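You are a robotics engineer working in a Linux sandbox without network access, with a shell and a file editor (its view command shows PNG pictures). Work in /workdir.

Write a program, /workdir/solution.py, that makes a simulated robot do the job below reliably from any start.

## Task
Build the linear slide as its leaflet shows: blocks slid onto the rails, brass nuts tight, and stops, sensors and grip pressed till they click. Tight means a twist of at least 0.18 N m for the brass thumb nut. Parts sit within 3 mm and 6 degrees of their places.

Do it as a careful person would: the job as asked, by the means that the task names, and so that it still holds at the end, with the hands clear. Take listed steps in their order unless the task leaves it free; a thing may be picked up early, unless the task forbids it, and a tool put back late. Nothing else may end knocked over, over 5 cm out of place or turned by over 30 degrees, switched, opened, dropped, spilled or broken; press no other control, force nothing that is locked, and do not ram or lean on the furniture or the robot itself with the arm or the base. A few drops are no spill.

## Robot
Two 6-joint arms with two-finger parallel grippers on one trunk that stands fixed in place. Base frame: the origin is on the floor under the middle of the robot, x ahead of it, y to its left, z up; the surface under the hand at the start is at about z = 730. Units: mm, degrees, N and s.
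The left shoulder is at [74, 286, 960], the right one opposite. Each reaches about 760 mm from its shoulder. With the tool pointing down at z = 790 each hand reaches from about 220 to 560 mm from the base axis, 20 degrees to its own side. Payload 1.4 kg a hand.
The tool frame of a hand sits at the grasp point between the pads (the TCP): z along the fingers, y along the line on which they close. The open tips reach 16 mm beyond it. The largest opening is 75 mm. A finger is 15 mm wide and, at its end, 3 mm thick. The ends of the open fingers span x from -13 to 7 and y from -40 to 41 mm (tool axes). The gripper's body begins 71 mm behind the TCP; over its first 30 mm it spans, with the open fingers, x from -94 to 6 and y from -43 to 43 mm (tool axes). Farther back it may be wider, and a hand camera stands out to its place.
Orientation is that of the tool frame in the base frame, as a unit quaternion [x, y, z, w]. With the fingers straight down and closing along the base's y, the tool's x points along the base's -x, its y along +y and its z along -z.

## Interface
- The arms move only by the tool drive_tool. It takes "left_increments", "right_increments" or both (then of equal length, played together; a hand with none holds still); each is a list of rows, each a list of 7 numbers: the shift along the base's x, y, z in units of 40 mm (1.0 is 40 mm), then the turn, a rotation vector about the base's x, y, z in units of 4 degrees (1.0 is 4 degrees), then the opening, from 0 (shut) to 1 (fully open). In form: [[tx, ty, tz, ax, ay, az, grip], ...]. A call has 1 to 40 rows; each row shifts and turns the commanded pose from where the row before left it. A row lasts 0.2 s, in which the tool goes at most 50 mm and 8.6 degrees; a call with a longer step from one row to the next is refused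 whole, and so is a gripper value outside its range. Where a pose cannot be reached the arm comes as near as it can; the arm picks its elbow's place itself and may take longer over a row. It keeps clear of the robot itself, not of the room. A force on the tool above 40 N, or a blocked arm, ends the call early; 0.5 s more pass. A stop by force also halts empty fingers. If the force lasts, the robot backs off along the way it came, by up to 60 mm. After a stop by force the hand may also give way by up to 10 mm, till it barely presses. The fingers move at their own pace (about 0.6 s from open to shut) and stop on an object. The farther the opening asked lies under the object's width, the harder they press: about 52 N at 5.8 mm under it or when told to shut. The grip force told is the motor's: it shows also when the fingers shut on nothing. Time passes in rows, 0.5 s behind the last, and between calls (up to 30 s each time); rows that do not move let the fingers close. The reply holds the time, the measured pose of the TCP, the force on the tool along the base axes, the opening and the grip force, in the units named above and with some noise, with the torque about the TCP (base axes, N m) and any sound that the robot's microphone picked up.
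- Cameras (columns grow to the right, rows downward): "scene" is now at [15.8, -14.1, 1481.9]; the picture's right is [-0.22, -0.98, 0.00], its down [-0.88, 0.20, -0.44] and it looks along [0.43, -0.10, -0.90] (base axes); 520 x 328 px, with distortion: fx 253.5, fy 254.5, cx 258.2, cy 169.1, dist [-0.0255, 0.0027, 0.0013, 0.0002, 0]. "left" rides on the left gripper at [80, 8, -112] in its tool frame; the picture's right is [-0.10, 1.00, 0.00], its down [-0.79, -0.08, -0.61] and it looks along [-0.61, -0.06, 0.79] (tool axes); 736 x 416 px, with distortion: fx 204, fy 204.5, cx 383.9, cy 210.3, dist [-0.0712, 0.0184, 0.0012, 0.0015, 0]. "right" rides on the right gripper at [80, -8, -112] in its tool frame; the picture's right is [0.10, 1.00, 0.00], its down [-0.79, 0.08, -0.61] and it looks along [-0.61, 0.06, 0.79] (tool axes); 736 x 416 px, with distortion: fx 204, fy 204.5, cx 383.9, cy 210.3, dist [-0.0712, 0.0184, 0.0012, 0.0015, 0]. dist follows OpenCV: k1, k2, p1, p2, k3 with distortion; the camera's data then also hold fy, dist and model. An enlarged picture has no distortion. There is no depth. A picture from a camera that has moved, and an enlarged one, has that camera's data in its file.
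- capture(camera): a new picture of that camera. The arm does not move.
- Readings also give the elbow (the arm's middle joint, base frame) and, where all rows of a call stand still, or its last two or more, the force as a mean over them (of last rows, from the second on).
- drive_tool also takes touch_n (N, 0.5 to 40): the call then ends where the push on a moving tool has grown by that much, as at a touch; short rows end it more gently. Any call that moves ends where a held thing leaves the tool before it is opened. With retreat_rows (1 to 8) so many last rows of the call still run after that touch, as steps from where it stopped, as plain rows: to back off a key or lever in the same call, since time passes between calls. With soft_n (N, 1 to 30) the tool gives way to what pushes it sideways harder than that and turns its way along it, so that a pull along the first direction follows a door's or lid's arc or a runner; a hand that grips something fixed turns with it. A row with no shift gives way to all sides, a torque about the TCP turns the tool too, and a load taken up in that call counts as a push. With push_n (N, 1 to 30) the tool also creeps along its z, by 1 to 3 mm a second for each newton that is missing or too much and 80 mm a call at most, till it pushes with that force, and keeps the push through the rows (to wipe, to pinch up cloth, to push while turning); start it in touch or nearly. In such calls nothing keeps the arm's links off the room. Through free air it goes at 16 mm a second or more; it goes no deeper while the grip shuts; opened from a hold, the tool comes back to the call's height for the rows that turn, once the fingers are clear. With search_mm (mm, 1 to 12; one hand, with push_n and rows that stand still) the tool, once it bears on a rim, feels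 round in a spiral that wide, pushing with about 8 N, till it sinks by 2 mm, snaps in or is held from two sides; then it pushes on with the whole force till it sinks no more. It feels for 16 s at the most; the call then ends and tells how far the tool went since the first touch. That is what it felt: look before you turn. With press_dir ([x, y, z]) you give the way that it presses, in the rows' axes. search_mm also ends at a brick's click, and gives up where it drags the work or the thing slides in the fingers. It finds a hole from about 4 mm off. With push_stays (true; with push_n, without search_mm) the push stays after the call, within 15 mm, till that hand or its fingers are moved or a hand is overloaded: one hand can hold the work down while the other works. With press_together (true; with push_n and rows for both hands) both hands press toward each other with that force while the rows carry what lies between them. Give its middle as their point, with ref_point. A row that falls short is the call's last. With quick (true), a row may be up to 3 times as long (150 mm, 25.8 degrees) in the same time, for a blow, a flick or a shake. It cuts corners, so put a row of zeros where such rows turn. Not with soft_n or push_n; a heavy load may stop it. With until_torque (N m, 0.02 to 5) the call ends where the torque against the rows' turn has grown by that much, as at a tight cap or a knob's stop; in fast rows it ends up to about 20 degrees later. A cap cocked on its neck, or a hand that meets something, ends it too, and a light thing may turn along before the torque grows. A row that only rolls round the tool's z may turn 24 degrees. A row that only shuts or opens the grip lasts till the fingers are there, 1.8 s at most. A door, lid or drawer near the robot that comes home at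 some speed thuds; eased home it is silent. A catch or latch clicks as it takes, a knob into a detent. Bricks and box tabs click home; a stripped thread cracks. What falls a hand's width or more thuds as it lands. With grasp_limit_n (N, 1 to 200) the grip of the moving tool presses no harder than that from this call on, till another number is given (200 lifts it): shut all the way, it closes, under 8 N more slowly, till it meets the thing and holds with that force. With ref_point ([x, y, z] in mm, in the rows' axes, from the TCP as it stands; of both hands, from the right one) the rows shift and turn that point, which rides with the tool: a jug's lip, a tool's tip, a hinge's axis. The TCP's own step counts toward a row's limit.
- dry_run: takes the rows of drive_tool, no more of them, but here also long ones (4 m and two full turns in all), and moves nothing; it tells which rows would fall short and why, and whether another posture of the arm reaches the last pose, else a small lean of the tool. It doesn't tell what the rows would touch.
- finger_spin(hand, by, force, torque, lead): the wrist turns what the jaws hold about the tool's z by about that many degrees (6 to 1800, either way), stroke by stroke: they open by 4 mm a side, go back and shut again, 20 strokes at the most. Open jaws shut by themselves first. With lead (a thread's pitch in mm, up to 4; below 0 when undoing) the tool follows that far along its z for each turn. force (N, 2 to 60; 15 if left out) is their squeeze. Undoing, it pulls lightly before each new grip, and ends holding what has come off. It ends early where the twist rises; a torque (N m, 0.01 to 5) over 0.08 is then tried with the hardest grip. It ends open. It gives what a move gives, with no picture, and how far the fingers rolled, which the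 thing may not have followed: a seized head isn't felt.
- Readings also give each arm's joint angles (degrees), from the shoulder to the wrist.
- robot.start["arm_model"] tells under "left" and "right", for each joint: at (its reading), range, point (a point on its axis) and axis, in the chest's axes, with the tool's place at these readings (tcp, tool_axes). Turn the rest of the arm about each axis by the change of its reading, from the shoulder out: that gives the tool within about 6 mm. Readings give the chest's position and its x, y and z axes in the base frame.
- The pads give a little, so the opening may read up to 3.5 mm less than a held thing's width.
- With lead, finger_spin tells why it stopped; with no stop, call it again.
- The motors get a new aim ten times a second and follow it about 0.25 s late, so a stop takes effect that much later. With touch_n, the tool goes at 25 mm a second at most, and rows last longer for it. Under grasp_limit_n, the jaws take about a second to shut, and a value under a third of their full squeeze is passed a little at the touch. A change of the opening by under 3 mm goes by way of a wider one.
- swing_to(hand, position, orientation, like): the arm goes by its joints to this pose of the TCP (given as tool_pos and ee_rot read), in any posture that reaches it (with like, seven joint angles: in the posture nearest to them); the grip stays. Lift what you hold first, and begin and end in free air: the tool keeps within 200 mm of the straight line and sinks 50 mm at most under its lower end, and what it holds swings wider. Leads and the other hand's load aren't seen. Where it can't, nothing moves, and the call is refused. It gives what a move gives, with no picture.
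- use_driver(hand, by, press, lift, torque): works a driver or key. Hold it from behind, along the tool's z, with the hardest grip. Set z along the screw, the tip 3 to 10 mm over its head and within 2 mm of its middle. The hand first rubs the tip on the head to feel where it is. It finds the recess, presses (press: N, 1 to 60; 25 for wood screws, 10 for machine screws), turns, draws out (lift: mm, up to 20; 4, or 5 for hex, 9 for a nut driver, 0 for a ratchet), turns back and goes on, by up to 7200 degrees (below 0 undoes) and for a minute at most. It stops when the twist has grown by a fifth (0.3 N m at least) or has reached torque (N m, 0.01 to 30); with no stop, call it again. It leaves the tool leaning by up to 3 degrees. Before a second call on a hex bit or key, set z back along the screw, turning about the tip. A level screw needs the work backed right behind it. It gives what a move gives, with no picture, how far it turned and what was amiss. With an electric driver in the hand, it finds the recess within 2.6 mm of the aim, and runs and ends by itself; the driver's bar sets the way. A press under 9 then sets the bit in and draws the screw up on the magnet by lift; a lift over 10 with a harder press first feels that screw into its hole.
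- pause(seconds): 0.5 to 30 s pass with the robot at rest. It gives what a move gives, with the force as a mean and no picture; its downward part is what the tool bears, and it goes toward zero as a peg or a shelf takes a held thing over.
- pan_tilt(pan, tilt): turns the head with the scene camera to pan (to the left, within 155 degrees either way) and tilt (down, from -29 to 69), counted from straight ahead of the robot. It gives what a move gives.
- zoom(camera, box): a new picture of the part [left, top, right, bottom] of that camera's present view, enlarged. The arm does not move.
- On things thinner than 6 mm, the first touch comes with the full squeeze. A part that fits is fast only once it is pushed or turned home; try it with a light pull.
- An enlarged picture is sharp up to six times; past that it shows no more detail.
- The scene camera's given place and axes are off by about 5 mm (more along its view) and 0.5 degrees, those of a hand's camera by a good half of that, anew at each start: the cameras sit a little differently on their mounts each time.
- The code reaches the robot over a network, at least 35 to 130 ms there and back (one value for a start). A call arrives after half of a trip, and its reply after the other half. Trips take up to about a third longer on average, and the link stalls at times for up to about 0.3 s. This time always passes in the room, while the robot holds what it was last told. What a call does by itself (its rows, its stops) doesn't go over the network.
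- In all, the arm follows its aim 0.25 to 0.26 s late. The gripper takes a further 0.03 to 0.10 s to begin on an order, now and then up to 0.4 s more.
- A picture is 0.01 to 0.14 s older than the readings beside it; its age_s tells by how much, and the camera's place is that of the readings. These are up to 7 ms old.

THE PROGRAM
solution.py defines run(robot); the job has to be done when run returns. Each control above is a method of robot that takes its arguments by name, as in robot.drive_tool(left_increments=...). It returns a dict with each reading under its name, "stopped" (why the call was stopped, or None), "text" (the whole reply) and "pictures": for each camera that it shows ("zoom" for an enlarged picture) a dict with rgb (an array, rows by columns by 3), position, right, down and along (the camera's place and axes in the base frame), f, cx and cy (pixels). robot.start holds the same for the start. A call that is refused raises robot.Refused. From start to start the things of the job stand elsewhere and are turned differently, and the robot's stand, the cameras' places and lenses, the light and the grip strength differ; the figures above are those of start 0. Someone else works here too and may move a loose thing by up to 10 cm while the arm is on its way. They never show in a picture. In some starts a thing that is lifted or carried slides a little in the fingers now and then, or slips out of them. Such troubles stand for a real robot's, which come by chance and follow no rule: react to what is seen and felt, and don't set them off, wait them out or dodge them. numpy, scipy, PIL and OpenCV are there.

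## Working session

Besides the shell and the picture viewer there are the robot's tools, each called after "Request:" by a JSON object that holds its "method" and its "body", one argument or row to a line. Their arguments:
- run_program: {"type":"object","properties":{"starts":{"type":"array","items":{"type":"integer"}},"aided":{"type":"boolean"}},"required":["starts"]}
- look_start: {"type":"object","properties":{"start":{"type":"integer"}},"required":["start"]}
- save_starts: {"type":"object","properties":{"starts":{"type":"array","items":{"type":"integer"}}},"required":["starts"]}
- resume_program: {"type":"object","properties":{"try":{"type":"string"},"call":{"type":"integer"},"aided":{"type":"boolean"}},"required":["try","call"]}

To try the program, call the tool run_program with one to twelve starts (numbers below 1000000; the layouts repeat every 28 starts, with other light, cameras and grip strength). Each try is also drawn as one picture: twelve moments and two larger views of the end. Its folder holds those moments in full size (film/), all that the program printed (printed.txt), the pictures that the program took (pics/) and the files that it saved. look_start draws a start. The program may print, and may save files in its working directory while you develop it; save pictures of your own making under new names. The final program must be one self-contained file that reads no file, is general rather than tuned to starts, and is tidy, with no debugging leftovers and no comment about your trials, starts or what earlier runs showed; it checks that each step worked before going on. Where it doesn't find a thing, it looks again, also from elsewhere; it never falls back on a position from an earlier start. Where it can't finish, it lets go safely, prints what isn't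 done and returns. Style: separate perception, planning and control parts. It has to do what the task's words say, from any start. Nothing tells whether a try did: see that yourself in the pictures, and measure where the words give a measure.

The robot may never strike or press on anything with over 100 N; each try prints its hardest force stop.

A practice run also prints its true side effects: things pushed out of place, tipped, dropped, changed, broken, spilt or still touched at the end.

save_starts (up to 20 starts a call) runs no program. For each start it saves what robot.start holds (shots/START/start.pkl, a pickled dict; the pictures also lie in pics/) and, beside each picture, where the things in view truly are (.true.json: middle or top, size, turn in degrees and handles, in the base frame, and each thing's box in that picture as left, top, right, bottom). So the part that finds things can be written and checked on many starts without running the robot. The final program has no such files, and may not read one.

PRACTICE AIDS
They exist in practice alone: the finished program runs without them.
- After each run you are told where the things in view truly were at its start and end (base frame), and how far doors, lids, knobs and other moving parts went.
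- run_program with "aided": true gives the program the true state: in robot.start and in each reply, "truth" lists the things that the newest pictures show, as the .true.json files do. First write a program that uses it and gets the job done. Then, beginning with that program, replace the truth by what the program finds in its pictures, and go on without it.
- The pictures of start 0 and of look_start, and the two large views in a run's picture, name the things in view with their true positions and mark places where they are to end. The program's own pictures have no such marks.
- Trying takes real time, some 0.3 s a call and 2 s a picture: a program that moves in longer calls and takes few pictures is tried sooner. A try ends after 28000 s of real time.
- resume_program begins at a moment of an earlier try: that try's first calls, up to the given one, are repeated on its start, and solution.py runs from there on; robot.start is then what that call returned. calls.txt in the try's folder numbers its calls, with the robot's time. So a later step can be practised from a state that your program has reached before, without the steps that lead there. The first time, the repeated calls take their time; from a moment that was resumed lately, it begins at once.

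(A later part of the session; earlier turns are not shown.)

```bash
cd /workdir && cat src/p3_view.py; head -c 1500 runs/048_start90/calls.txt; ls runs/048_start90; ls runs/048_start90/pics | head
```

```text
# ---------------------------------------------------------------------------------------------------
# Perception: laying models on pictures
# ---------------------------------------------------------------------------------------------------

class View:
    """A picture with its lens. Camera axes: x to the right, y down, z along the view."""

    def __init__(self, picture):
        self.rgb = np.ascontiguousarray(picture["rgb"], np.uint8)
        self.height, self.width = self.rgb.shape[:2]
        self.focal = np.array([picture["f"], picture.get("fy", picture["f"])], float)
        self.centre = np.array([picture["cx"], picture["cy"]], float)
        dist = picture.get("dist")
        self.dist = np.zeros(5) if dist is None else np.asarray(dist, float)
        u, _, vt = np.linalg.svd(np.column_stack([picture["right"], picture["down"], picture["along"]]))
        self.told = pose(picture["position"], u @ vt)
        self.pose = self.told.copy()
        self._slopes = {}

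    def pixels(self, points):
        """Pixels of points given in the camera's frame."""
        xy = points[..., :2] / np.maximum(points[..., 2:], 1.0)
        if self.dist.any():
            k1, k2, p1, p2, k3 = self.dist
            x, y = xy[..., 0], xy[..., 1]
            r2 = np.minimum(x * x + y * y, 9.0)
            gain = 1 + r2 * (k1 + r2 * (k2 + r2 * k3))
            xy = np.stack([x * gain + 2 * p1 * x * y + p2 * (r2 + 2 * x * x),
                           y * gain + p1 * (r2 + 2 * y * y) + 2 * p2 * x * y], -1)
        return xy * self.focal + self.centre

    def project(self, points):
        return self.pixels(apply(inv(self.pose), points))

    def rays(self, pixels):
        K = np.array([[self.focal[0], 0, self.centre[0]], [0, self.focal[1], self.centre[1]], [0, 0, 1]])
        stop = (cv2.TERM_CRITERIA_COUNT, 30, 0)
        xy = cv2.undistortPointsIter(np.asarray(pixels, float).reshape(-1, 1, 2), K, self.dist, None, None, stop)
        return np.c_[xy.reshape(-1, 2), np.ones(len(xy))] @ self.pose[:3, :3].T

    def on_level(self, pixels, z):
        rays, eye = self.rays(pixels), self.pose[:3, 3]
        return eye + rays * ((z - eye[2]) / rays[:, 2:])

    def scale_at(self, point):
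        """Pixels per mm at a point."""
        return self.focal[0] / max((point - self.pose[:3, 3]) @ self.pose[:3, 2], 20.0)

    def inside(self, pixels, border=2):
        return ((pixels[..., 0] >= border) & (pixels[..., 0] <= self.width - 1 - border)
                & (pixels[..., 1] >= border) & (pixels[..., 1] <= self.height - 1 - border))

    def slopes(self, blur):
        """Gradients of the picture's three channels, scaled so that dark edges count too."""
        if blur not in self._slopes:
            image = cv2.GaussianBlur(self.rgb.astype(np.float32), (0, 0), blur)
            level = cv2.blur(image.mean(2), (9, 9))[..., None]
            image = cv2.transform(image, np.array([[0.33, 0.34, 0.33], [1, -1, 0], [0.4, 0.4, -0.8]], np.float32))
            gain = (blur + 0.5) / 8 / np.sqrt((level + 25) / 125)
            self._slopes[blur] = (cv2.Sobel(image, -1, 1, 0) * gain, cv2.Sobel(image, -1, 0, 1) * gain)
        return self._slopes[blur]

    def contrast(self, pixels, normals, blur):
        """Strength of edges that run across the normals, at an array of pixels for each normal."""
        grid = pixels.astype(np.float32)
        gx, gy = (cv2.remap(g, grid, None, cv2.INTER_LINEAR) for g in self.slopes(blur))
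        nx, ny = (normals[:, i, None, None].astype(np.float32) for i in (0, 1))
        across = np.sqrt(np.sum((gx * nx + gy * ny) ** 2, -1))
        lengthwise = np.sqrt(np.sum((gy * nx - gx * ny) ** 2, -1))
        return np.maximum(across - 0.7 * lengthwise, 0)


class Body:
    """A shape at a pose; its blur is how far its outline may be off when it hides other things."""

    def __init__(self, shape, at, blur=0.7):
        self.shape, self.pose, self.blur = shape, at, blur

    def moved(self, motion):
        return Body(self.shape, motion @ self.pose, self.blur)

    def in_view(self, view):
        local = apply(inv(view.pose) @ self.pose, self.shape.corners)
        pixels = view.pixels(local)
        return local[:, 2].max() > 0 and np.all(pixels.max(0) > 0) and np.all(pixels.min(0) < (view.width, view.height))


def edge_samples(view, bodies, others=(), spacing=3.0):
    """Points, tangents and weights of the bodies' edges that the view should show."""
    rows, owners, eye = [np.zeros((0, 7))], [], view.pose[:3, 3]
    bodies = [body for body in bodies if body.in_view(view)]
    for body in bodies:
        e = body.shape.seen_edges(apply(inv(body.pose), eye))
        points, tangents = apply(body.pose, e[:, :3]), e[:, 3:6] @ body.pose[:3, :3].T
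        pixels = view.project(points)
        span = np.linalg.norm(view.project(points + tangents * e[:, 6:7]) - pixels, axis=1)
        span = np.minimum(span, spacing) * (view.inside(pixels, 3) & (unit(points - eye) @ view.pose[:3, 2] > 0.35))
        keep = np.diff(np.floor(np.r_[0, np.cumsum(span)] / spacing + 1e-6)) > 0
        rows.append(np.column_stack([points, tangents, e[:, 7]])[keep])
        owners += [id(body)] * int(keep.sum())
    rows, owners = np.vstack(rows), np.array(owners)
    for body in [other for other in others if other.in_view(view)] + bodies:
        back = inv(body.pose)
        local, local_eye, own = apply(back, rows[:, :3]), apply(back, eye), owners == id(body)
        hidden = np.zeros(len(rows), bool)
        for chosen, grow in ((own, -0.2), (~own, body.blur)):
            if chosen.any():
                hidden[chosen] = body.shape.hides(local_eye, local[chosen], grow)
        rows, owners = rows[~hidden], owners[~hidden]
    return rows[:, :3], rows[:, 3:6], rows[:, 6]


def image_edges(view, points, tangents):
    pixels = view.project(points)
    along = unit(view.project(points + 0.2 * tangents) - pixels)
    return pixels, np.column_stack([-along[:, 1], along[:, 0]])


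def match_edges(view, pixels, normals, reach):
    """For each sample the offsets and the quality of up to three picture edges across it."""
    blur = 0.7 if reach < 9 else 1.3
    step = 0.5 if reach < 5 else 1.0
    steps = np.arange(-reach - step, reach + 1.01 * step, step)
    value = view.contrast(pixels[:, None] + normals[:, None] * steps[:, None], normals, blur)
    before, mid, after = value[:, :-2], value[:, 1:-1], value[:, 2:]
    peaks = np.where((mid > before) & (mid >= after), mid, 0)
    best = np.argsort(-peaks, 1)[:, :3]
    before, mid, after, peaks = (np.take_along_axis(a, best, 1) for a in (before, mid, after, peaks))
    offsets = steps[1:-1][best] + step * np.clip((after - before) / (2 * (2 * mid - before - after) + 1e-6), -1, 1)
    quality = np.clip((peaks - 1.2) / 4.0, 0, 1) * np.sqrt(peaks / (peaks[:, :1] + 1e-6))
    return offsets, quality


def slack(shift, turn, axes=np.eye(4)):
    """The covariance of a twist, from its spreads in mm and degrees along the axes of a pose."""
    spread = np.r_[np.broadcast_to(shift, 3), np.broadcast_to(turn, 3) * DEG]
    root = np.kron(np.eye(2), axes[:3, :3]) * np.maximum(spread, [1e-3] * 3 + [1e-5] * 3)
    return root @ root.T


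FIXED = slack(0.03, 0.01)


def motion_about(point, twist):
    return nudged(pose(point), twist) @ pose(-point)


def pixel_rates(view, points, about):
    """How the points' pixels move with a twist about a point."""
    pixels = view.project(points)
    rate = np.stack([(view.project(points + 0.1 * axis) - pixels) / 0.1 for axis in np.eye(3)], -1)
    return np.concatenate([rate, np.cross((points - about)[:, None], rate)], -1)


class Fit:
    """A twist about a point that lays edges on a picture, with the share of them that it shows and their number."""

    def __init__(self, about, twist, cov, weights=np.zeros(0), found=np.zeros(0)):
        self.twist, self.cov, self.motion, self.found = twist, cov, motion_about(about, twist), found
        self.count = float(weights.sum())
        self.support = float(weights @ found) / max(self.count, 1)

    def good(self, support=0.6, count=25):
        return self.support >= support and self.count >= count


def align(view, samples, about, cov, twist, reaches):
    """Refines a twist, searching so many pixels to each side of the edges in each round."""
    home, home_tangents, weights = samples
    prior, first = np.linalg.inv(cov), twist
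    for reach in reaches:
        pull = prior @ (twist - first * (reach > 2))
        motion = motion_about(about, twist)
        points = apply(motion, home)
        pixels, normals = image_edges(view, points, home_tangents @ motion[:3, :3].T)
        J = np.einsum("ni,nij->nj", normals, pixel_rates(view, points, about + twist[:3]))
        offsets, quality = match_edges(view, pixels, normals, reach)
        step = np.zeros(6)
        for scale in np.geomspace(reach * 0.8, max(reach * 0.25, 0.7), 5):
            belief = quality / (1 + ((offsets - (J @ step)[:, None]) / scale) ** 2) ** 2
            pick = (np.arange(len(J)), belief.argmax(1))
            w = weights * belief[pick] * 0.25 / scale ** 2
            info = (J.T * w) @ J + prior
            step = np.linalg.solve(info, (J.T * w) @ offsets[pick] - pull)
        twist = twist + step
    close = quality * (np.abs(offsets - (J @ step)[:, None]) < 1.0 + 0.2 * view.scale_at(points.mean(0)))
    return Fit(about, twist, np.linalg.inv(info), weights, np.minimum(2 * close.max(1), 1))


def rival_twists(view, samples, about, cov, fit):
    """Twists that may do better than a fit: they leave the edges that it has found in place, and move the others."""
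    points, weights, root = apply(fit.motion, samples[0]), samples[2], np.linalg.cholesky(cov)
    pixels, normals = image_edges(view, points, samples[1] @ fit.motion[:3, :3].T)
    rates = pixel_rates(view, points, about + fit.twist[:3]) @ root
    J = np.einsum("ni,nij->nj", normals, rates)
    kept, missed = weights * fit.found, weights * (1.001 - fit.found)
    for _ in range(3):
        ways = eigh((J.T * missed) @ J, (J.T * kept) @ J + 3 * np.eye(6))[1]
        kept = weights * fit.found / (1 + (J @ unit(ways[:, -1]) / 0.5) ** 2)
    for way in unit(ways.T[:-3:-1]):
        speed = math.sqrt(missed @ (J @ way) ** 2 / missed.sum())
        amounts = np.linspace(-5.5, 5.5, 2 * int(min(4 * speed, 40)) + 3)
        moved = pixels[:, None] + (rates @ way)[:, None] * amounts[:, None]
        score = (missed + 0.3 * kept) @ np.minimum(view.contrast(moved, normals, 1.3), 8)
        best = amounts[np.argmax(score * (np.abs(amounts) * speed > 2))]
        if abs(best) * speed > 2:
            yield fit.twist + root @ way * best


def improved(view, samples, about, cov, fit):
    """Frees a fit that has stuck with only some of its edges in place."""
    for _ in range(3):
        twists = rival_twists(view, samples, about, cov, fit) if 0.3 < fit.support < 0.94 else ()
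        best = max((align(view, samples, about, cov, twist, [4, 2.5, 2]) for twist in twists),
                   key=lambda rival: rival.support, default=fit)
        if best.support < fit.support + 0.025:
            break
        fit = best
    return fit


def likely_shifts(view, samples, spread):
    """The shifts in pixels, within a covariance, that bring most edges onto edges of the picture."""
    points, tangents, weights = (column[::len(column) // 200 + 1] for column in samples)
    pixels, normals = image_edges(view, points, tangents)
    reach = np.clip(3.2 * np.sqrt(np.diag(spread)), 2, 70)
    step = max(1.5, reach.max() / 16)
    shifts = np.stack(np.meshgrid(*(np.arange(-int(r / step), int(r / step) + 1) * step for r in reach)), -1)
    flat = shifts.reshape(-1, 2)
    score = weights @ np.minimum(view.contrast(pixels[:, None] + flat, normals, 1.3 if step < 2.5 else 2.2), 8)
    score = score * (1 - 0.015 * np.sum(flat @ np.linalg.inv(spread) * flat, 1))
    score = score.reshape(shifts.shape[:2]).astype(np.float32)
    peaks = (score >= cv2.dilate(score, np.ones((3, 3)))) & (score >= min(0.75 * score.max(), score.max()))
    return shifts[peaks][np.argsort(-score[peaks])[:3]]


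def locate(view, bodies, others, about, cov):
    """Fits bodies, which move as one by a twist of the given covariance, to a view."""
    samples = edge_samples(view, bodies, others)
    if len(samples[0]) < 8:
        return Fit(about, np.zeros(6), cov)
    rates = pixel_rates(view, samples[0], about)
    mean = rates.mean(0)
    spread = mean @ cov @ mean.T + 0.3 * np.eye(2)
    gain = cov @ mean.T @ np.linalg.inv(spread)
    rest = math.sqrt(max(np.einsum("nij,jk,nik->", rates, cov - gain @ mean @ cov, rates) / len(rates), 0))
    reaches = [reach for reach in (16, 10, 6) if reach < 3 * rest] + [4, 2.5]
    best = None
    for shift in likely_shifts(view, samples, spread):
        fit = align(view, samples, about, cov, gain @ shift, reaches)
        if best is None or fit.support > best.support + 0.01:
            best = fit
        if best.support > 0.88:
            break
    if norm(mean @ best.twist) > 4:
        points, tangents, weights = edge_samples(view, [body.moved(best.motion) for body in bodies], others)
        if len(points) < 8:
            return Fit(about, np.zeros(6), cov)
        samples = (apply(inv(best.motion), points), tangents @ best.motion[:3, :3], weights)
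    return improved(view, samples, about, cov, align(view, samples, about, cov, best.twist, [2.5, 2]))
1 3.5 s drive_tool
2 6.5 s drive_tool
3 6.5 s zoom
4 6.6 s zoom
5 7.8 s pan_tilt
6 7.8 s capture
7 7.9 s zoom
8 8.0 s zoom
9 8.0 s zoom
10 8.1 s zoom
11 21.1 s drive_tool
12 21.9 s swing_to
13 22.0 s capture
14 22.2 s capture
15 25.4 s drive_tool
16 26.1 s swing_to
17 29.2 s drive_tool
18 29.9 s swing_to
19 30.0 s capture
20 30.2 s capture
21 34.5 s drive_tool
22 35.3 s swing_to
23 39.7 s drive_tool
24 40.5 s swing_to
25 40.5 s zoom
26 42.2 s drive_tool
27 42.2 s zoom
28 44.0 s drive_tool
29 45.1 s drive_tool
30 46.3 s drive_tool
31 46.4 s zoom
32 47.9 s drive_tool
33 49.0 s drive_tool
34 50.2 s drive_tool
35 51.5 s drive_tool
36 53.3 s drive_tool
37 56.0 s drive_tool
38 56.8 s swing_to
39 56.9 s zoom
40 58.4 s drive_tool
41 58.4 s zoom
42 59.7 s drive_tool
43 60.9 s drive_tool
44 62.0 s drive_tool
45 63.2 s drive_tool
46 64.3 s drive_tool
47 65.5 s drive_tool
48 66.7 s drive_tool
49 67.8 s drive_tool
50 69.0 s drive_tool
51 70.2 s drive_tool
52 71.3 s drive_tool
53 71.3 s zoom
54 73.2 s drive_tool
55 74.8 s drive_tool
56 74.8 s zoom
57 76.1 s drive_tool
58 77.3 s drive_tool
59 78.4 s drive_tool
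60 80.0 s drive_tool
61 80.0 s zoom
62 81.5 s drive_tool
63 83.1 s drive_tool
64 83.1 s zoom
65 86.3 s drive_tool
66 87.1 s swing_to
67 87.1 s zoom
68 88.8 s drive_tool
69 89.9 s drive_tool
70 90.0 s zoom
71 91.4 s drive_tool
72 91.5 s zoom
73 92.9 s drive_tool
74 94.7 s drive_tool
75 97.5 s drive_tool
76 98.3 s swing_to
77 98.3 s zoom
78 100.0 s drive_tool
79 100.0 s zoom
80 101.2 s calls.txt
film
film.png
log.txt
pics
printed.txt
solution.py
v
000_left.json
000_left.png
000_right.json
000_right.png
000_scene.json
000_scene.png
004_zoom.json
004_zoom.png
005_zoom.json
005_zoom.png
```

```bash
cd /workdir && cat src/p4_find.py
```

```text
# ---------------------------------------------------------------------------------------------------
# Perception: finding things
# ---------------------------------------------------------------------------------------------------

MAT_RGB = np.array([92.0, 108.0, 95.0])
ROBOT = Kind("robot", 1, "", 1, Shape().prism(rectangle(325, 890, 792), rectangle(325, 890, 859), UNSEEN, UNSEEN),
             [box(300, 876, 798, 853)] + [drum(49, 840, 1000, 60, a * 300) for a in SIGNS])


class Thing(Body):
    """A thing in the room. A part is fitted once it sits in its place in the slide."""

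    def __init__(self, kind, at, score=1.0):
        super().__init__(kind.shape, at)
        self.kind, self.score, self.fitted = kind, score, False

    @property
    def middle(self):
        return apply(self.pose, self.kind.middle)

    @property
    def top(self):
        return apply(self.pose, self.shape.corners)[:, 2].max()

    @property
    def shoulder(self):
        """The height of the top of its main body."""
        return self.middle[2] + self.kind.volumes[0][5]

    @property
    def tottery(self):
        """Whether it stands on a pin, so that the least touch would topple it."""
        return self.kind is STOP and tilt_of(self.pose) < 0.3 and not self.fitted

    def covers(self, point):
        """Whether a point lies over or under the thing."""
        return self.distance(np.r_[point[:2], self.middle[2]]) < 0

    def gaps(self, tools, balls):
        """For each pose of a tool the least distance of its balls from the thing."""
        return (self.distance(apply_all(tools, balls[:, :3])) - balls[:, 3]).min(1)

    def distance(self, points):
        """Signed distance of points from the thing."""
        local = apply(inv(self.pose), points)
        nearest = np.inf
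        for volume in self.kind.volumes:
            beyond = np.abs(local - volume[:3]) - volume[3:6]
            x, y, z = beyond[..., 0], beyond[..., 1], beyond[..., 2]
            flat = np.hypot(np.maximum(x, 0), np.maximum(y, 0)) + np.minimum(np.maximum(x, y), 0) - volume[6]
            nearest = np.minimum(nearest, np.hypot(np.maximum(flat, 0), np.maximum(z, 0))
                                 + np.minimum(np.maximum(flat, z), 0))
        return nearest


TRUNK = Thing(ROBOT, np.eye(4))
TRUNK.blur = 3.0


class World:
    """What is known of the room. It is stale once there is a sign that things have moved."""

    def __init__(self):
        self.bed = self.holder = self.leaflet = self.outline = None
        self.parts, self.misses, self.sought = [], [], set()
        self.stale = False

    def things(self, *without):
        return [t for t in (self.bed, self.holder, self.leaflet, *self.parts) if t is not None and t not in without]

    def loose(self, kind=None):
        return [part for part in self.parts if not part.fitted and kind in (None, part.kind)]

    def fitted(self, kind=None):
        return [part for part in self.parts if part.fitted and kind in (None, part.kind)]

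    def carriage(self):
        return [part for part in self.fitted() if part.kind in (BLOCK, TABLE, NUT, GRIP)]

    def along(self, part):
        """A part's place along the bed."""
        return apply(inv(self.bed.pose), part.middle)[0]

    def with_rider(self, part):
        """A block with its nut, or the table with its grip."""
        riders = self.fitted(NUT if part.kind is BLOCK else GRIP)
        return [part] + [rider for rider in riders if norm((rider.middle - part.middle)[:2]) < 10]

    def run_along(self, block, x, y=None):
        """Notes where on its rail a block stands."""
        y = apply(inv(self.bed.pose), block.middle)[1] if y is None else y
        spot = apply(self.bed.pose, (x, math.copysign(np.clip(abs(y), RAIL_Y - 0.6, RAIL_Y + 0.6), y), 0))
        for part in self.with_rider(block):
            part.pose = shifted(part.pose, (spot - part.middle) * (1, 1, 0))

    def missing(self, kind):
        return kind.count - sum(thing.kind is kind for thing in self.things())

    def touched(self, part, margin):
        """Whether a part comes within a margin of another thing."""
        return any(thing.gaps(part.pose[None], part.kind.balls)[0] < margin for thing in self.things(part))

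    def doubts(self, part):
        """How often a close look has lately failed to make out a part at this one's place."""
        return sum(norm(place - part.middle) < 25 for place in self.misses)

    def rim(self):
        return np.c_[self.outline[:, 0], np.full(len(self.outline), MAT_Z)]

    def on_mat(self, point):
        """How far a point lies within the mat's outline."""
        return cv2.pointPolygonTest(self.outline, (float(point[0]), float(point[1])), True)

    def verge(self, kind):
        """How far beside the mat parts of a kind are looked for. Round ones that have gone missing may have rolled."""
        return 30 if kind not in self.sought else 70 if kind.folds else 180

    def ground(self, point):
        """The height of the firm, flat surface at a place."""
        level = MAT_Z
        for thing in (self.bed, self.holder, *self.fitted(TABLE)):
            if thing is not None and thing.covers(point):
                level = max(level, thing.shoulder)
        return level


def locate_part(view, part, others, about, cov):
    """As locate. A long part fits fairly well anywhere along itself, so other places along it are tried too."""
    best = locate(view, [part], others, about, cov)
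    holes_show = abs(unit(view.pose[:3, 3] - part.middle) @ part.pose[:3, 2]) > 0.3
    for x in (36, -36, 12, -12, 24, -24, 48, -48, 60, -60) if part.kind in (RAIL, BAR) and holes_show else ():
        if 0.4 < best.support < 0.92:
            shift = pose(part.pose[:3, 0] * x)
            fit = locate(view, [part.moved(shift)], others, about, cov)
            fit.motion = fit.motion @ shift
            best = fit if fit.good(best.support + 0.04) else best
    return best


def settled(part, world):
    """The resting pose into which a part that was let go will have tipped."""
    up, rests = part.pose[2, :3], []
    for rest in part.kind.rests:
        spins = [math.atan2(up[1], up[0]) - math.atan2(rest[2, 1], rest[2, 0])] if not part.kind.folds else (0, math.pi)
        rests += [rot_z(spin) @ rest[2, :3] for spin in spins]
    below = part.pose[:3, :3] @ max(rests, key=lambda rest: rest @ up)
    at = turned(part.pose, unit(np.cross(below, UP)) * math.acos(min(below[2], 1)), part.middle)
    return raised(at, world.ground(part.middle) - apply(at, part.shape.corners)[:, 2].min())


def stitch(wide, tiles, box_, zoom):
    """One large view of a box of a wide view, from enlarged tiles of it."""
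    size = (int((box_[2] - box_[0]) * zoom), int((box_[3] - box_[1]) * zoom))
    focal, centre = wide.focal[0] * zoom, (wide.centre - box_[:2]) * zoom
    grid = np.stack(np.meshgrid(np.arange(size[0]), np.arange(size[1])), -1).astype(np.float32)
    rays = np.dstack([(grid - centre) / focal, np.ones(size[::-1])]) * 1000
    coarse = cv2.remap(wide.rgb, wide.pixels(rays).astype(np.float32), None, cv2.INTER_LINEAR).astype(np.float32)
    total, weight = coarse * 1e-3, np.full(size[::-1], 1e-3, np.float32)
    to_rays = np.linalg.inv([[focal, 0, centre[0]], [0, focal, centre[1]], [0, 0, 1]])
    for tile in tiles:
        lens = np.array([[tile.focal[0], 0, tile.centre[0]], [0, tile.focal[1], tile.centre[1]], [0, 0, 1]])
        warp = lens @ tile.told[:3, :3].T @ wide.told[:3, :3] @ to_rays
        ramps = [np.minimum(np.arange(n), np.arange(n)[::-1]).clip(1, 20) - 1.0 for n in (tile.height, tile.width)]
        image, share = (cv2.warpPerspective(a.astype(np.float32), warp, size, flags=mode | cv2.WARP_INVERSE_MAP)
                        for a, mode in ((tile.rgb, cv2.INTER_CUBIC), (np.outer(*ramps), cv2.INTER_LINEAR)))
        if np.any(share > 0):
            total += image * share[..., None] * np.median(coarse[share > 0] / np.maximum(image[share > 0], 1))
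            weight += share
    right, down, along, position = wide.told[:3].T
    return View({"rgb": np.clip(total / weight[..., None], 0, 255), "f": focal, "cx": centre[0], "cy": centre[1],
                 "right": right, "down": down, "along": along, "position": position})


def colour_masks(view):
    """Classes of colour, judged against the green mat so that light and colour cast do not matter."""
    image = cv2.GaussianBlur(view.rgb.astype(np.float32), (0, 0), 0.8) + 2
    r, g, b = np.moveaxis(image, 2, 0)
    greenish = (np.abs(g / np.sqrt(r * b) - 1.18) < 0.085) & (r < 1.42 * b) & (b < 1.42 * r) & (g > 55) & (g < 195)
    if greenish.mean() > 0.02:
        r, g, b = np.moveaxis(image * (MAT_RGB / np.median(image[greenish], 0)).astype(np.float32), 2, 0)
    level = (r + g + b) / MAT_RGB.sum()
    neutral = (g < 1.05 * b) & (b < 1.45 * r) & (r < 1.15 * g)
    return {"red": (r > 1.55 * g) & (r > 1.55 * b) & (g < 1.45 * b),
            "yellow": (g > 1.45 * b) & (r > 0.95 * g) & (r < 1.55 * g) & (g - b > 1.2 * (r - g)),
            "wood": (r > 1.17 * g) & (r < 1.6 * g) & (g > 1.2 * b) & (g - b < 1.6 * (r - g)),
            "blue": (b > 1.6 * r) & (b > 1.3 * g),
            "green": (g > 1.45 * r) & (g > 1.35 * b),
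            "steel": (level > 0.7) & (g < 1.1 * r) & (g < 1.08 * b) & (r < 1.12 * b) & (b < 1.3 * r),
            "light": (r > 1.25 * MAT_RGB[0]) & (g < 1.11 * r) & (r < 1.12 * b),
            "white": r > 1.75 * MAT_RGB[0],
            "dark": (level < 0.72) & (g < 1.06 * b) & (b < 1.45 * r) & (r < 1.3 * g) | (level < 0.4),
            "dim": neutral & (level < 1.0) | (level < 0.6),
            "grey": neutral & (level < 1.45) | (level < 0.6),
            "mat": (g > 1.08 * r) & (g > 1.06 * b) & (g < 1.45 * r) & (level > 0.5)}


def blobs(mask, least):
    """The pixels of each patch of a mask with at least so many of them, the largest first."""
    _, labels, stats, _ = cv2.connectedComponentsWithStats(mask.astype(np.uint8), connectivity=4)
    for i in np.argsort(-stats[1:, 4]) + 1:
        x, y, w, h, area = stats[i]
        if area >= least:
            yield np.argwhere(labels[y:y + h, x:x + w] == i)[:, ::-1] + (x, y)


def fill(image, pixels, value):
    hull = cv2.convexHull(np.round(np.clip(pixels, -3000, 5000) * 16).astype(np.int32))
    cv2.fillConvexPoly(image, hull, value, shift=4)


def silhouette(view, body):
    image = np.zeros((view.height, view.width), np.uint8)
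    for corners, _ in body.shape.patches:
        fill(image, view.project(apply(body.pose, corners)), 1)
    return cv2.dilate(image, np.ones((5, 5))) > 0


def coarse_spots(view):
    """The points of the mat's plane, or points far off, at every sixth pixel."""
    grid = np.stack(np.meshgrid(np.arange(0, view.width, 6), np.arange(0, view.height, 6)), -1) + 2.5
    rays, eye = unit(view.rays(grid)), view.pose[:3, 3]
    return (eye + rays * (MAT_Z - eye[2]) / np.minimum(rays[:, 2:], -0.03)).reshape(*grid.shape[:2], 3)


def hidden_by(view, bodies):
    """Where bodies, which may reach behind the camera, hide the mat."""
    spots = coarse_spots(view)
    hidden = np.zeros(spots.shape[:2], np.uint8)
    for body in bodies:
        back = inv(body.pose)
        hidden |= body.shape.hides(apply(back, view.pose[:3, 3]), apply(back, spots.reshape(-1, 3)),
                                   body.blur).reshape(hidden.shape)
    return cv2.resize(hidden * 255, None, fx=6, fy=6)[:view.height, :view.width] > 0


def mat_outline(view):
    """The mat's outline on the floor plan, from the large green patches of a view."""
    mask = cv2.morphologyEx(colour_masks(view)["mat"].astype(np.uint8), cv2.MORPH_OPEN, np.ones((5, 5)))
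    found = list(blobs(mask, 0.08 * max(mask.sum(), 2000)))
    if not found:
        return None
    spots = view.on_level(np.vstack(found)[::7], MAT_Z)[:, :2]
    under_robot = spots[spots[:, 0] < 215] - (70, 0)
    return cv2.convexHull(np.vstack([spots, under_robot]).astype(np.float32))


def over_mat(view, world, margin):
    """Where a view looks at the mat, at least a margin inside of its outline."""
    spots = coarse_spots(view)
    inside = np.array([[world.on_mat(spot) for spot in row] for row in spots], np.float32)
    return cv2.resize(inside, None, fx=6, fy=6)[:view.height, :view.width] > margin


def find_leaflet(view, world):
    """The leaflet's board, by the line on which the largest white patch over the mat stands."""
    over, masks = over_mat(view, world, 5), colour_masks(view)
    pale = (view.rgb[..., 2] > 1.3 * np.median(view.rgb[masks["mat"]][:, 2])) & ~masks["mat"]
    for pixels in blobs(pale & over, 0.04 * over.sum()):
        spots = view.on_level(pixels[::3], MAT_Z)[:, :2]
        spots = spots[np.argsort(spots[:, 0])]
        foot = spots[np.unique(np.round(spots[:, 1] / 4), return_index=True)[1]]
        lines = [(a, unit(b - a)) for a, b in zip(foot, foot[25:])]
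        near = [np.abs((foot - a) @ (d[1], -d[0])) < 3 for a, d in lines]
        if near and max(n.sum() for n in near) > 45:
            foot = foot[max(near, key=np.sum)]
            along, width = foot[0] - foot[-1], norm(foot[0] - foot[-1]) + 12
            shape = Shape().bulk(rectangle(width, 10, 0, y=2), rectangle(width, 10, 290, y=95))
            kind = Kind("leaflet", 1, "", 1, shape, [box(width, 200, 0, 90, y=100), box(width, 180, 90, 290, y=110)])
            return Thing(kind, flat_pose(*(foot[0] + foot[-1]) / 2, MAT_Z, math.atan2(along[1], along[0])))
    return None


def placed(view, world, kind, rest, yaw, pixel):
    """The resting pose whose middle shows at a pixel."""
    height, level = apply(rest, kind.middle)[2], MAT_Z
    if kind in PART_KINDS:
        for rise in (47.0, BED_TOP):
            spot = view.on_level([pixel], MAT_Z + rise + height)[0]
            if abs(world.ground(spot) - MAT_Z - rise) < 6:
                level = world.ground(spot)
                break
    if kind is STOP and rest[2, 2] > 0.9 and world.holder is not None:
        hanging = MAT_Z + HOLDER_TOP - PIN_LENGTH
        if world.holder.distance(view.on_level([pixel], hanging + height)[0] - 15 * UP) < 11:
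            level = hanging
    spot = view.on_level([pixel], level + height)[0]
    return flat_pose(spot[0], spot[1], level, yaw) @ rest


def rolled_over(view, world, rail, others):
    """The pose of a rail that, seen from close by, clearly lies on another face than was thought; else None."""
    def fitted(at):
        fit = locate(view, [Thing(RAIL, at)], others, rail.middle, slack((4, 4, 5), (2, 2, 4)))
        return fit.count * (fit.support - 0.7), fit, fit.motion @ at

    least, own, _ = fitted(rail.pose)
    if own.support > 0.97:
        return None
    level = -math.atan2(rail.pose[2, 1], rail.pose[2, 2])
    evidence, fit, at = max((fitted(turned(rail.pose, rail.pose[:3, 0] * (level + roll * DEG), rail.middle))
                             for roll in (0, 74, -74, 90, -90, 180)), key=lambda rival: rival[0])
    if evidence < least + 10 or not fit.good(0.86, 100) or norm(twist_between(rail.pose, at)[3:]) < 22 * DEG:
        return None
    if abs(at[2, 0]) > 0.05:
        return at
    return placed(view, world, RAIL, RAIL.resting(at[:3, :3]), 0, view.project(apply(at, RAIL.middle)))


class Finder:
    """Explains the coloured patches of a view by things that rest on the mat or on the bed."""

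    def __init__(self, view, world, known, screens=()):
        self.view, self.world, self.masks = view, world, colour_masks(view)
        over = over_mat(view, world, 0)
        self.masks["light"] &= over | self.masks["white"]
        self.masks["steel"] &= over
        self.others = [TRUNK, *screens]
        self.unknown = hidden_by(view, self.others)
        for mask in self.masks.values():
            mask &= ~self.unknown
        for thing in known:
            if thing is world.leaflet:
                self._blank_out(thing)
            elif thing.in_view(view):
                self._account_for(thing)

    def _blank_out(self, leaflet):
        """Ignores the leaflet's paper, and its coloured pictures but for the strip before which a part may stand."""
        paper, pictures = (hidden_by(self.view, [Body(leaflet.shape, raised(leaflet.pose, rise))]) for rise in (0, 40))
        for colour, mask in self.masks.items():
            mask &= ~(paper & pictures if colour in ("red", "yellow", "blue", "green", "dark") else paper)
        self.unknown |= paper

    def _account_for(self, thing):
        covered = silhouette(self.view, thing)
        for colour in thing.kind.colours + GRIP.colours:
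            self.masks[colour] &= ~covered
        if thing.kind is BED and covered.any():
            covered &= self.view.rgb[..., 1] < 1.5 * np.median(self.view.rgb[covered][:, 1])
        for colour in RAIL.colours:
            self.masks[colour] &= ~covered
        if thing.kind.size < 100:
            self.unknown |= covered
        self.others.append(thing)

    def find(self, wanted):
        """The best things of each kind, up to the numbers wanted. Clear cases are settled before doubtful ones."""
        found = []
        for least, colour in itertools.product((0.84, 0.66), dict.fromkeys(c for k in wanted for c in k.colours)):
            kinds = [kind for kind in wanted if colour in kind.colours]
            if any(sum(thing.kind is kind for thing in found) < wanted[kind] for kind in kinds):
                found += self._sweep(colour, kinds, least)
        found.sort(key=lambda thing: -thing.score)
        return [thing for kind, count in wanted.items() for thing in [t for t in found if t.kind is kind][:count]]

    def other_way_up(self, part):
        """The pose of a part that, seen from close by, clearly lies otherwise than was thought; else None."""
        view, world, kind = self.view, self.world, part.kind

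        def match(at, reach):
            return max((self._match(colour, kind, at, reach) for colour in kind.colours), key=lambda m: m[0])

        def fitted(at, cov):
            """The support of a pose after fitting, the weight of the evidence for it, and that pose."""
            fit = locate(view, [Thing(kind, at)], self.others, apply(at, kind.middle), cov)
            support, at = fit.support * fit.good(0, max(edges / 2, 25)), fit.motion @ at
            agreement = max(match(at, 0)[0], 0) if support > 0.7 else 0
            support > 0.86 and note("  rival", "%.2f %d %.2f" % (support, fit.count, agreement), brief(Thing(kind, at)), level=2)  # dev
            return support, fit.count * (support - 0.7 - 0.04 * (tilt_of(at) > 0.3)) * agreement ** 2, at

        def best_of(poses, cov):
            shifts = [match(placed(view, world, kind, at, 0, pixel), 0.3)[2] for at in poses]
            fits = [fitted(placed(view, world, kind, at, 0, pixel + shift), cov) for at, shift in zip(poses, shifts)]
            rivals = [fit[1:] for fit in fits if fit[0] > max(own + 0.06, 0.86)]
            return max([(max(evidence, 2), None), *rivals], key=lambda rival: rival[0])[1]

        pixel, resting = view.project(part.middle), slack((2.5, 2.5, 1), (0.5, 0.5, 9))
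        edges = edge_samples(view, [part], self.others)[2].sum()
        own, evidence, _ = fitted(part.pose, resting)
        note("  own %.2f %d" % (own, edges), level=1)  # dev
        if own > 0.89:
            return None
        poses = [pose(R=rot_z(yaw)) @ rest for rest in kind.rests for yaw in kind.yaws(rest, 30)]
        found = best_of(poses, resting)
        may_lean = (own < 0.7 and world.doubts(part)) or (max(own, part.score) < 0.85 and world.touched(part, 8))
        if found is None and may_lean:
            tips = [rot(axis * 22 * DEG) for axis in circle(1, 0, count=5)]
            return best_of([kind.resting(tip @ at[:3, :3]) for at in poses for tip in tips], slack((2.5, 2.5, 2), 8))
        return found

    def _sweep(self, colour, kinds, least):
        """The things with at least this score that explain the patches of one colour."""
        for pixels in itertools.islice(blobs(self.masks[colour], 20), 25):
            for _ in range(4):
                pixels = pixels[self.masks[colour][pixels[:, 1], pixels[:, 0]]]
                thing = self._explain(colour, pixels, kinds) if len(pixels) >= 20 else None
                if thing is None or thing.score < least or not self._credible(thing):
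                    break
                self._account_for(thing)
                if self.world.doubts(thing) < 4:
                    yield thing

    def _credible(self, thing):
        """Whether a find can be believed where it lies. The mat's rim looks much like a rail."""
        world, within = self.world, self.world.on_mat(thing.middle)
        if world.leaflet is not None and world.leaflet.distance(thing.middle) < 4:
            return False
        if thing.kind is RAIL and thing.score < 0.88:
            return within > 8
        return within > -(world.verge(thing.kind) if thing.score > 0.76 else 30)

    def _explain(self, colour, pixels, kinds):
        view = self.view
        pixel = pixels[np.argmin(np.sum((pixels - pixels.mean(0)) ** 2, 1))]
        spot = view.on_level([pixel], MAT_Z + 20)[0]
        area, beside = len(pixels) / view.scale_at(spot) ** 2, -self.world.on_mat(spot)
        things = []
        for kind in kinds:
            if not 1.2 * kind.size < area < 3 * kind.size ** 2 or beside > self.world.verge(kind) + 15:
                continue
            for rest in kind.rests:
                guesses = []
                for yaw in self._yaws(kind, rest, pixels):
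                    at = placed(view, self.world, kind, rest, yaw, pixel)
                    score, _, shift = self._match(colour, kind, at, 0.55)
                    guesses.append((score, placed(view, self.world, kind, rest, yaw, pixel + shift)))
                guesses.sort(key=lambda guess: -guess[0])
                things += [Thing(kind, at, score) for score, at in guesses[:2] if score > 0.3]
        floor = max([thing.score for thing in things], default=0) - 0.25
        things = [self._refined(colour, thing) for thing in things if thing.score > floor]
        return max(things, key=lambda thing: thing.score, default=None)

    def _yaws(self, kind, rest, pixels):
        if kind.size < 100:
            return kind.yaws(rest, 20)
        spots = self.view.on_level(cv2.convexHull(pixels.astype(np.int32)), MAT_Z + 12)[:, :2]
        return cv2.minAreaRect(spots.astype(np.float32))[2] * DEG + kind.yaws(rest, 90)

    def _match(self, colour, kind, at, reach):
        """Agreement of a kind's colour pattern with the view, its share in sight, and its best shift in pixels."""
        view, middle = self.view, apply(at, kind.middle)
        size = kind.size * view.scale_at(middle)
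        shrink = min(1.5, (50 if kind.size < 100 else 130) / size)
        half, pad = int(0.75 * size * shrink) + 5, int(reach * size * shrink)
        centre, to_camera = view.project(middle), inv(view.pose) @ at
        patches = [(apply(to_camera, corners), tint) for corners, tint in kind.shape.patches]
        paint = np.zeros((2 * half + 1,) * 2, np.uint8)
        for local, tint in sorted(patches, key=lambda patch: (patch[1] != 0, -norm(patch[0].mean(0)))):
            fill(paint, (view.pixels(local) - centre) * shrink + half, tint + 2)
        sure = cv2.erode((paint == 3).astype(np.float32), np.ones((3, 3)))
        ring = cv2.dilate((paint > 0).astype(np.float32), np.ones((7, 7))) * (paint == 0)
        other = cv2.erode((paint == 1).astype(np.float32), np.ones((2, 2)))
        pattern = (sure / (sure.sum() + 1) - 0.6 * ring / (ring.sum() + 1) - 0.4 * other / (other.sum() + 25))
        window = np.array([[shrink, 0, half + pad - centre[0] * shrink], [0, shrink, half + pad - centre[1] * shrink]])
        x, y = np.clip(centre - (half + pad) / shrink - 2, 0, (view.width - 2, view.height - 2)).astype(int)
        crop = np.s_[y:y + int(2 * (half + pad) / shrink) + 6, x:x + int(2 * (half + pad) / shrink) + 6]
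        window[:, 2] += (x * shrink, y * shrink)
        signs = np.where(self.masks[colour][crop], 1, self.unknown[crop] - 1.0).astype(np.float32)
        signs = cv2.warpAffine(signs, window, (2 * (half + pad) + 1,) * 2)
        _, score, _, (x, y) = cv2.minMaxLoc(cv2.matchTemplate(signs, pattern, cv2.TM_CCORR))
        known = signs[y:y + len(paint), x:x + len(paint)] != 0
        weight = max(np.abs(pattern)[known].sum(), 0.6 * np.abs(pattern).sum())
        return score / weight, sure[known].sum() / (sure.sum() + 1), np.array([x - pad, y - pad]) / shrink

    def _refined(self, colour, guess):
        kind, upright = guess.kind, tilt_of(guess.pose) < 0.1
        cov = slack((1.5 + kind.size / 60,) * 2 + (0,), (0, 0, 9 if kind.size < 100 else 2))
        fit = locate_part(self.view, guess, self.others, guess.middle, cov)
        if kind in (RAIL, BAR, TABLE) and fit.support < 0.93 and self.world.touched(guess, 8):
            # It may lie across the things that it is close to.
            depth = np.r_[unit(guess.middle - self.view.pose[:3, 3]) * 15, 0, 0, 0]
            cov = cov + slack(0, (6, 6, 0)) + np.outer(depth, depth)
            screens = [other for other in self.others if other not in self.world.things()]
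            propped = locate_part(self.view, guess, screens, guess.middle, cov)
            lowest = apply(propped.motion @ guess.pose, kind.shape.corners)[:, 2].min() - MAT_Z
            fit = propped if propped.support > fit.support + 0.06 and -4 < lowest < 60 else fit
        at = fit.motion @ guess.pose
        agreement, share, _ = self._match(colour, kind, at, 0)
        doubt = 0 if upright else {STOP: 0.0, GRIP: 0.2}.get(kind, 0.06)
        return Thing(kind, at, (agreement + fit.support) / 2 - doubt - max(0.65 - share, 0))


def bar_reads_forward(view, at):
    """Above 0 if the scale bar's figures, its darkest marks, lie on the side of its -y."""
    across = np.arange(-5.5, 5.6, 0.5)
    grid = np.stack(np.meshgrid(np.arange(-52, 52, 0.5), across, [14.0]), -1)[:, :, 0]
    face = cv2.remap(view.rgb, view.project(apply(at, grid)).astype(np.float32), None, cv2.INTER_LINEAR).mean(2)
    darkness = np.percentile(face, 90, axis=1) - np.percentile(face, 15, axis=1)
    return -float(darkness @ np.sign(across) / (darkness.sum() + 1e-6))


def read_layout(view, world):
    """Finds the bed and the leaflet. The view's pose is corrected so that the bed lies flat and the trunk in place."""
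    rim = view.project(world.rim())
    world.leaflet = find_leaflet(view, world)
    beds = Finder(view, world, world.things()).find({BED: 1})
    if not beds:
        return False
    ways = [Thing(BED, beds[0].pose @ pose(R=rot_z(yaw))) for yaw in (0, math.pi)]
    fits = [locate(view, [bed], [], bed.middle, slack((4, 3, 7), (0.5, 0.5, 1))) for bed in ways]
    bed, fit = max(zip(ways, fits), key=lambda pair: pair[1].support)
    seen = fit.motion @ bed.pose
    flat = flat_pose(seen[0, 3], seen[1, 3], MAT_Z, yaw_of(seen))
    view.pose = flat @ inv(seen) @ view.pose
    trunk = locate(view, [TRUNK], [], TRUNK.middle, slack((8, 0, 0), (0, 0, 0.7)))
    back = inv(trunk.motion) if trunk.good(0.75, 150) else np.eye(4)
    world.bed, view.pose = Thing(BED, back @ flat), back @ view.pose
    world.outline = view.on_level(rim, MAT_Z)[:, None, :2].astype(np.float32)
    world.leaflet = find_leaflet(view, world)
    return True
```

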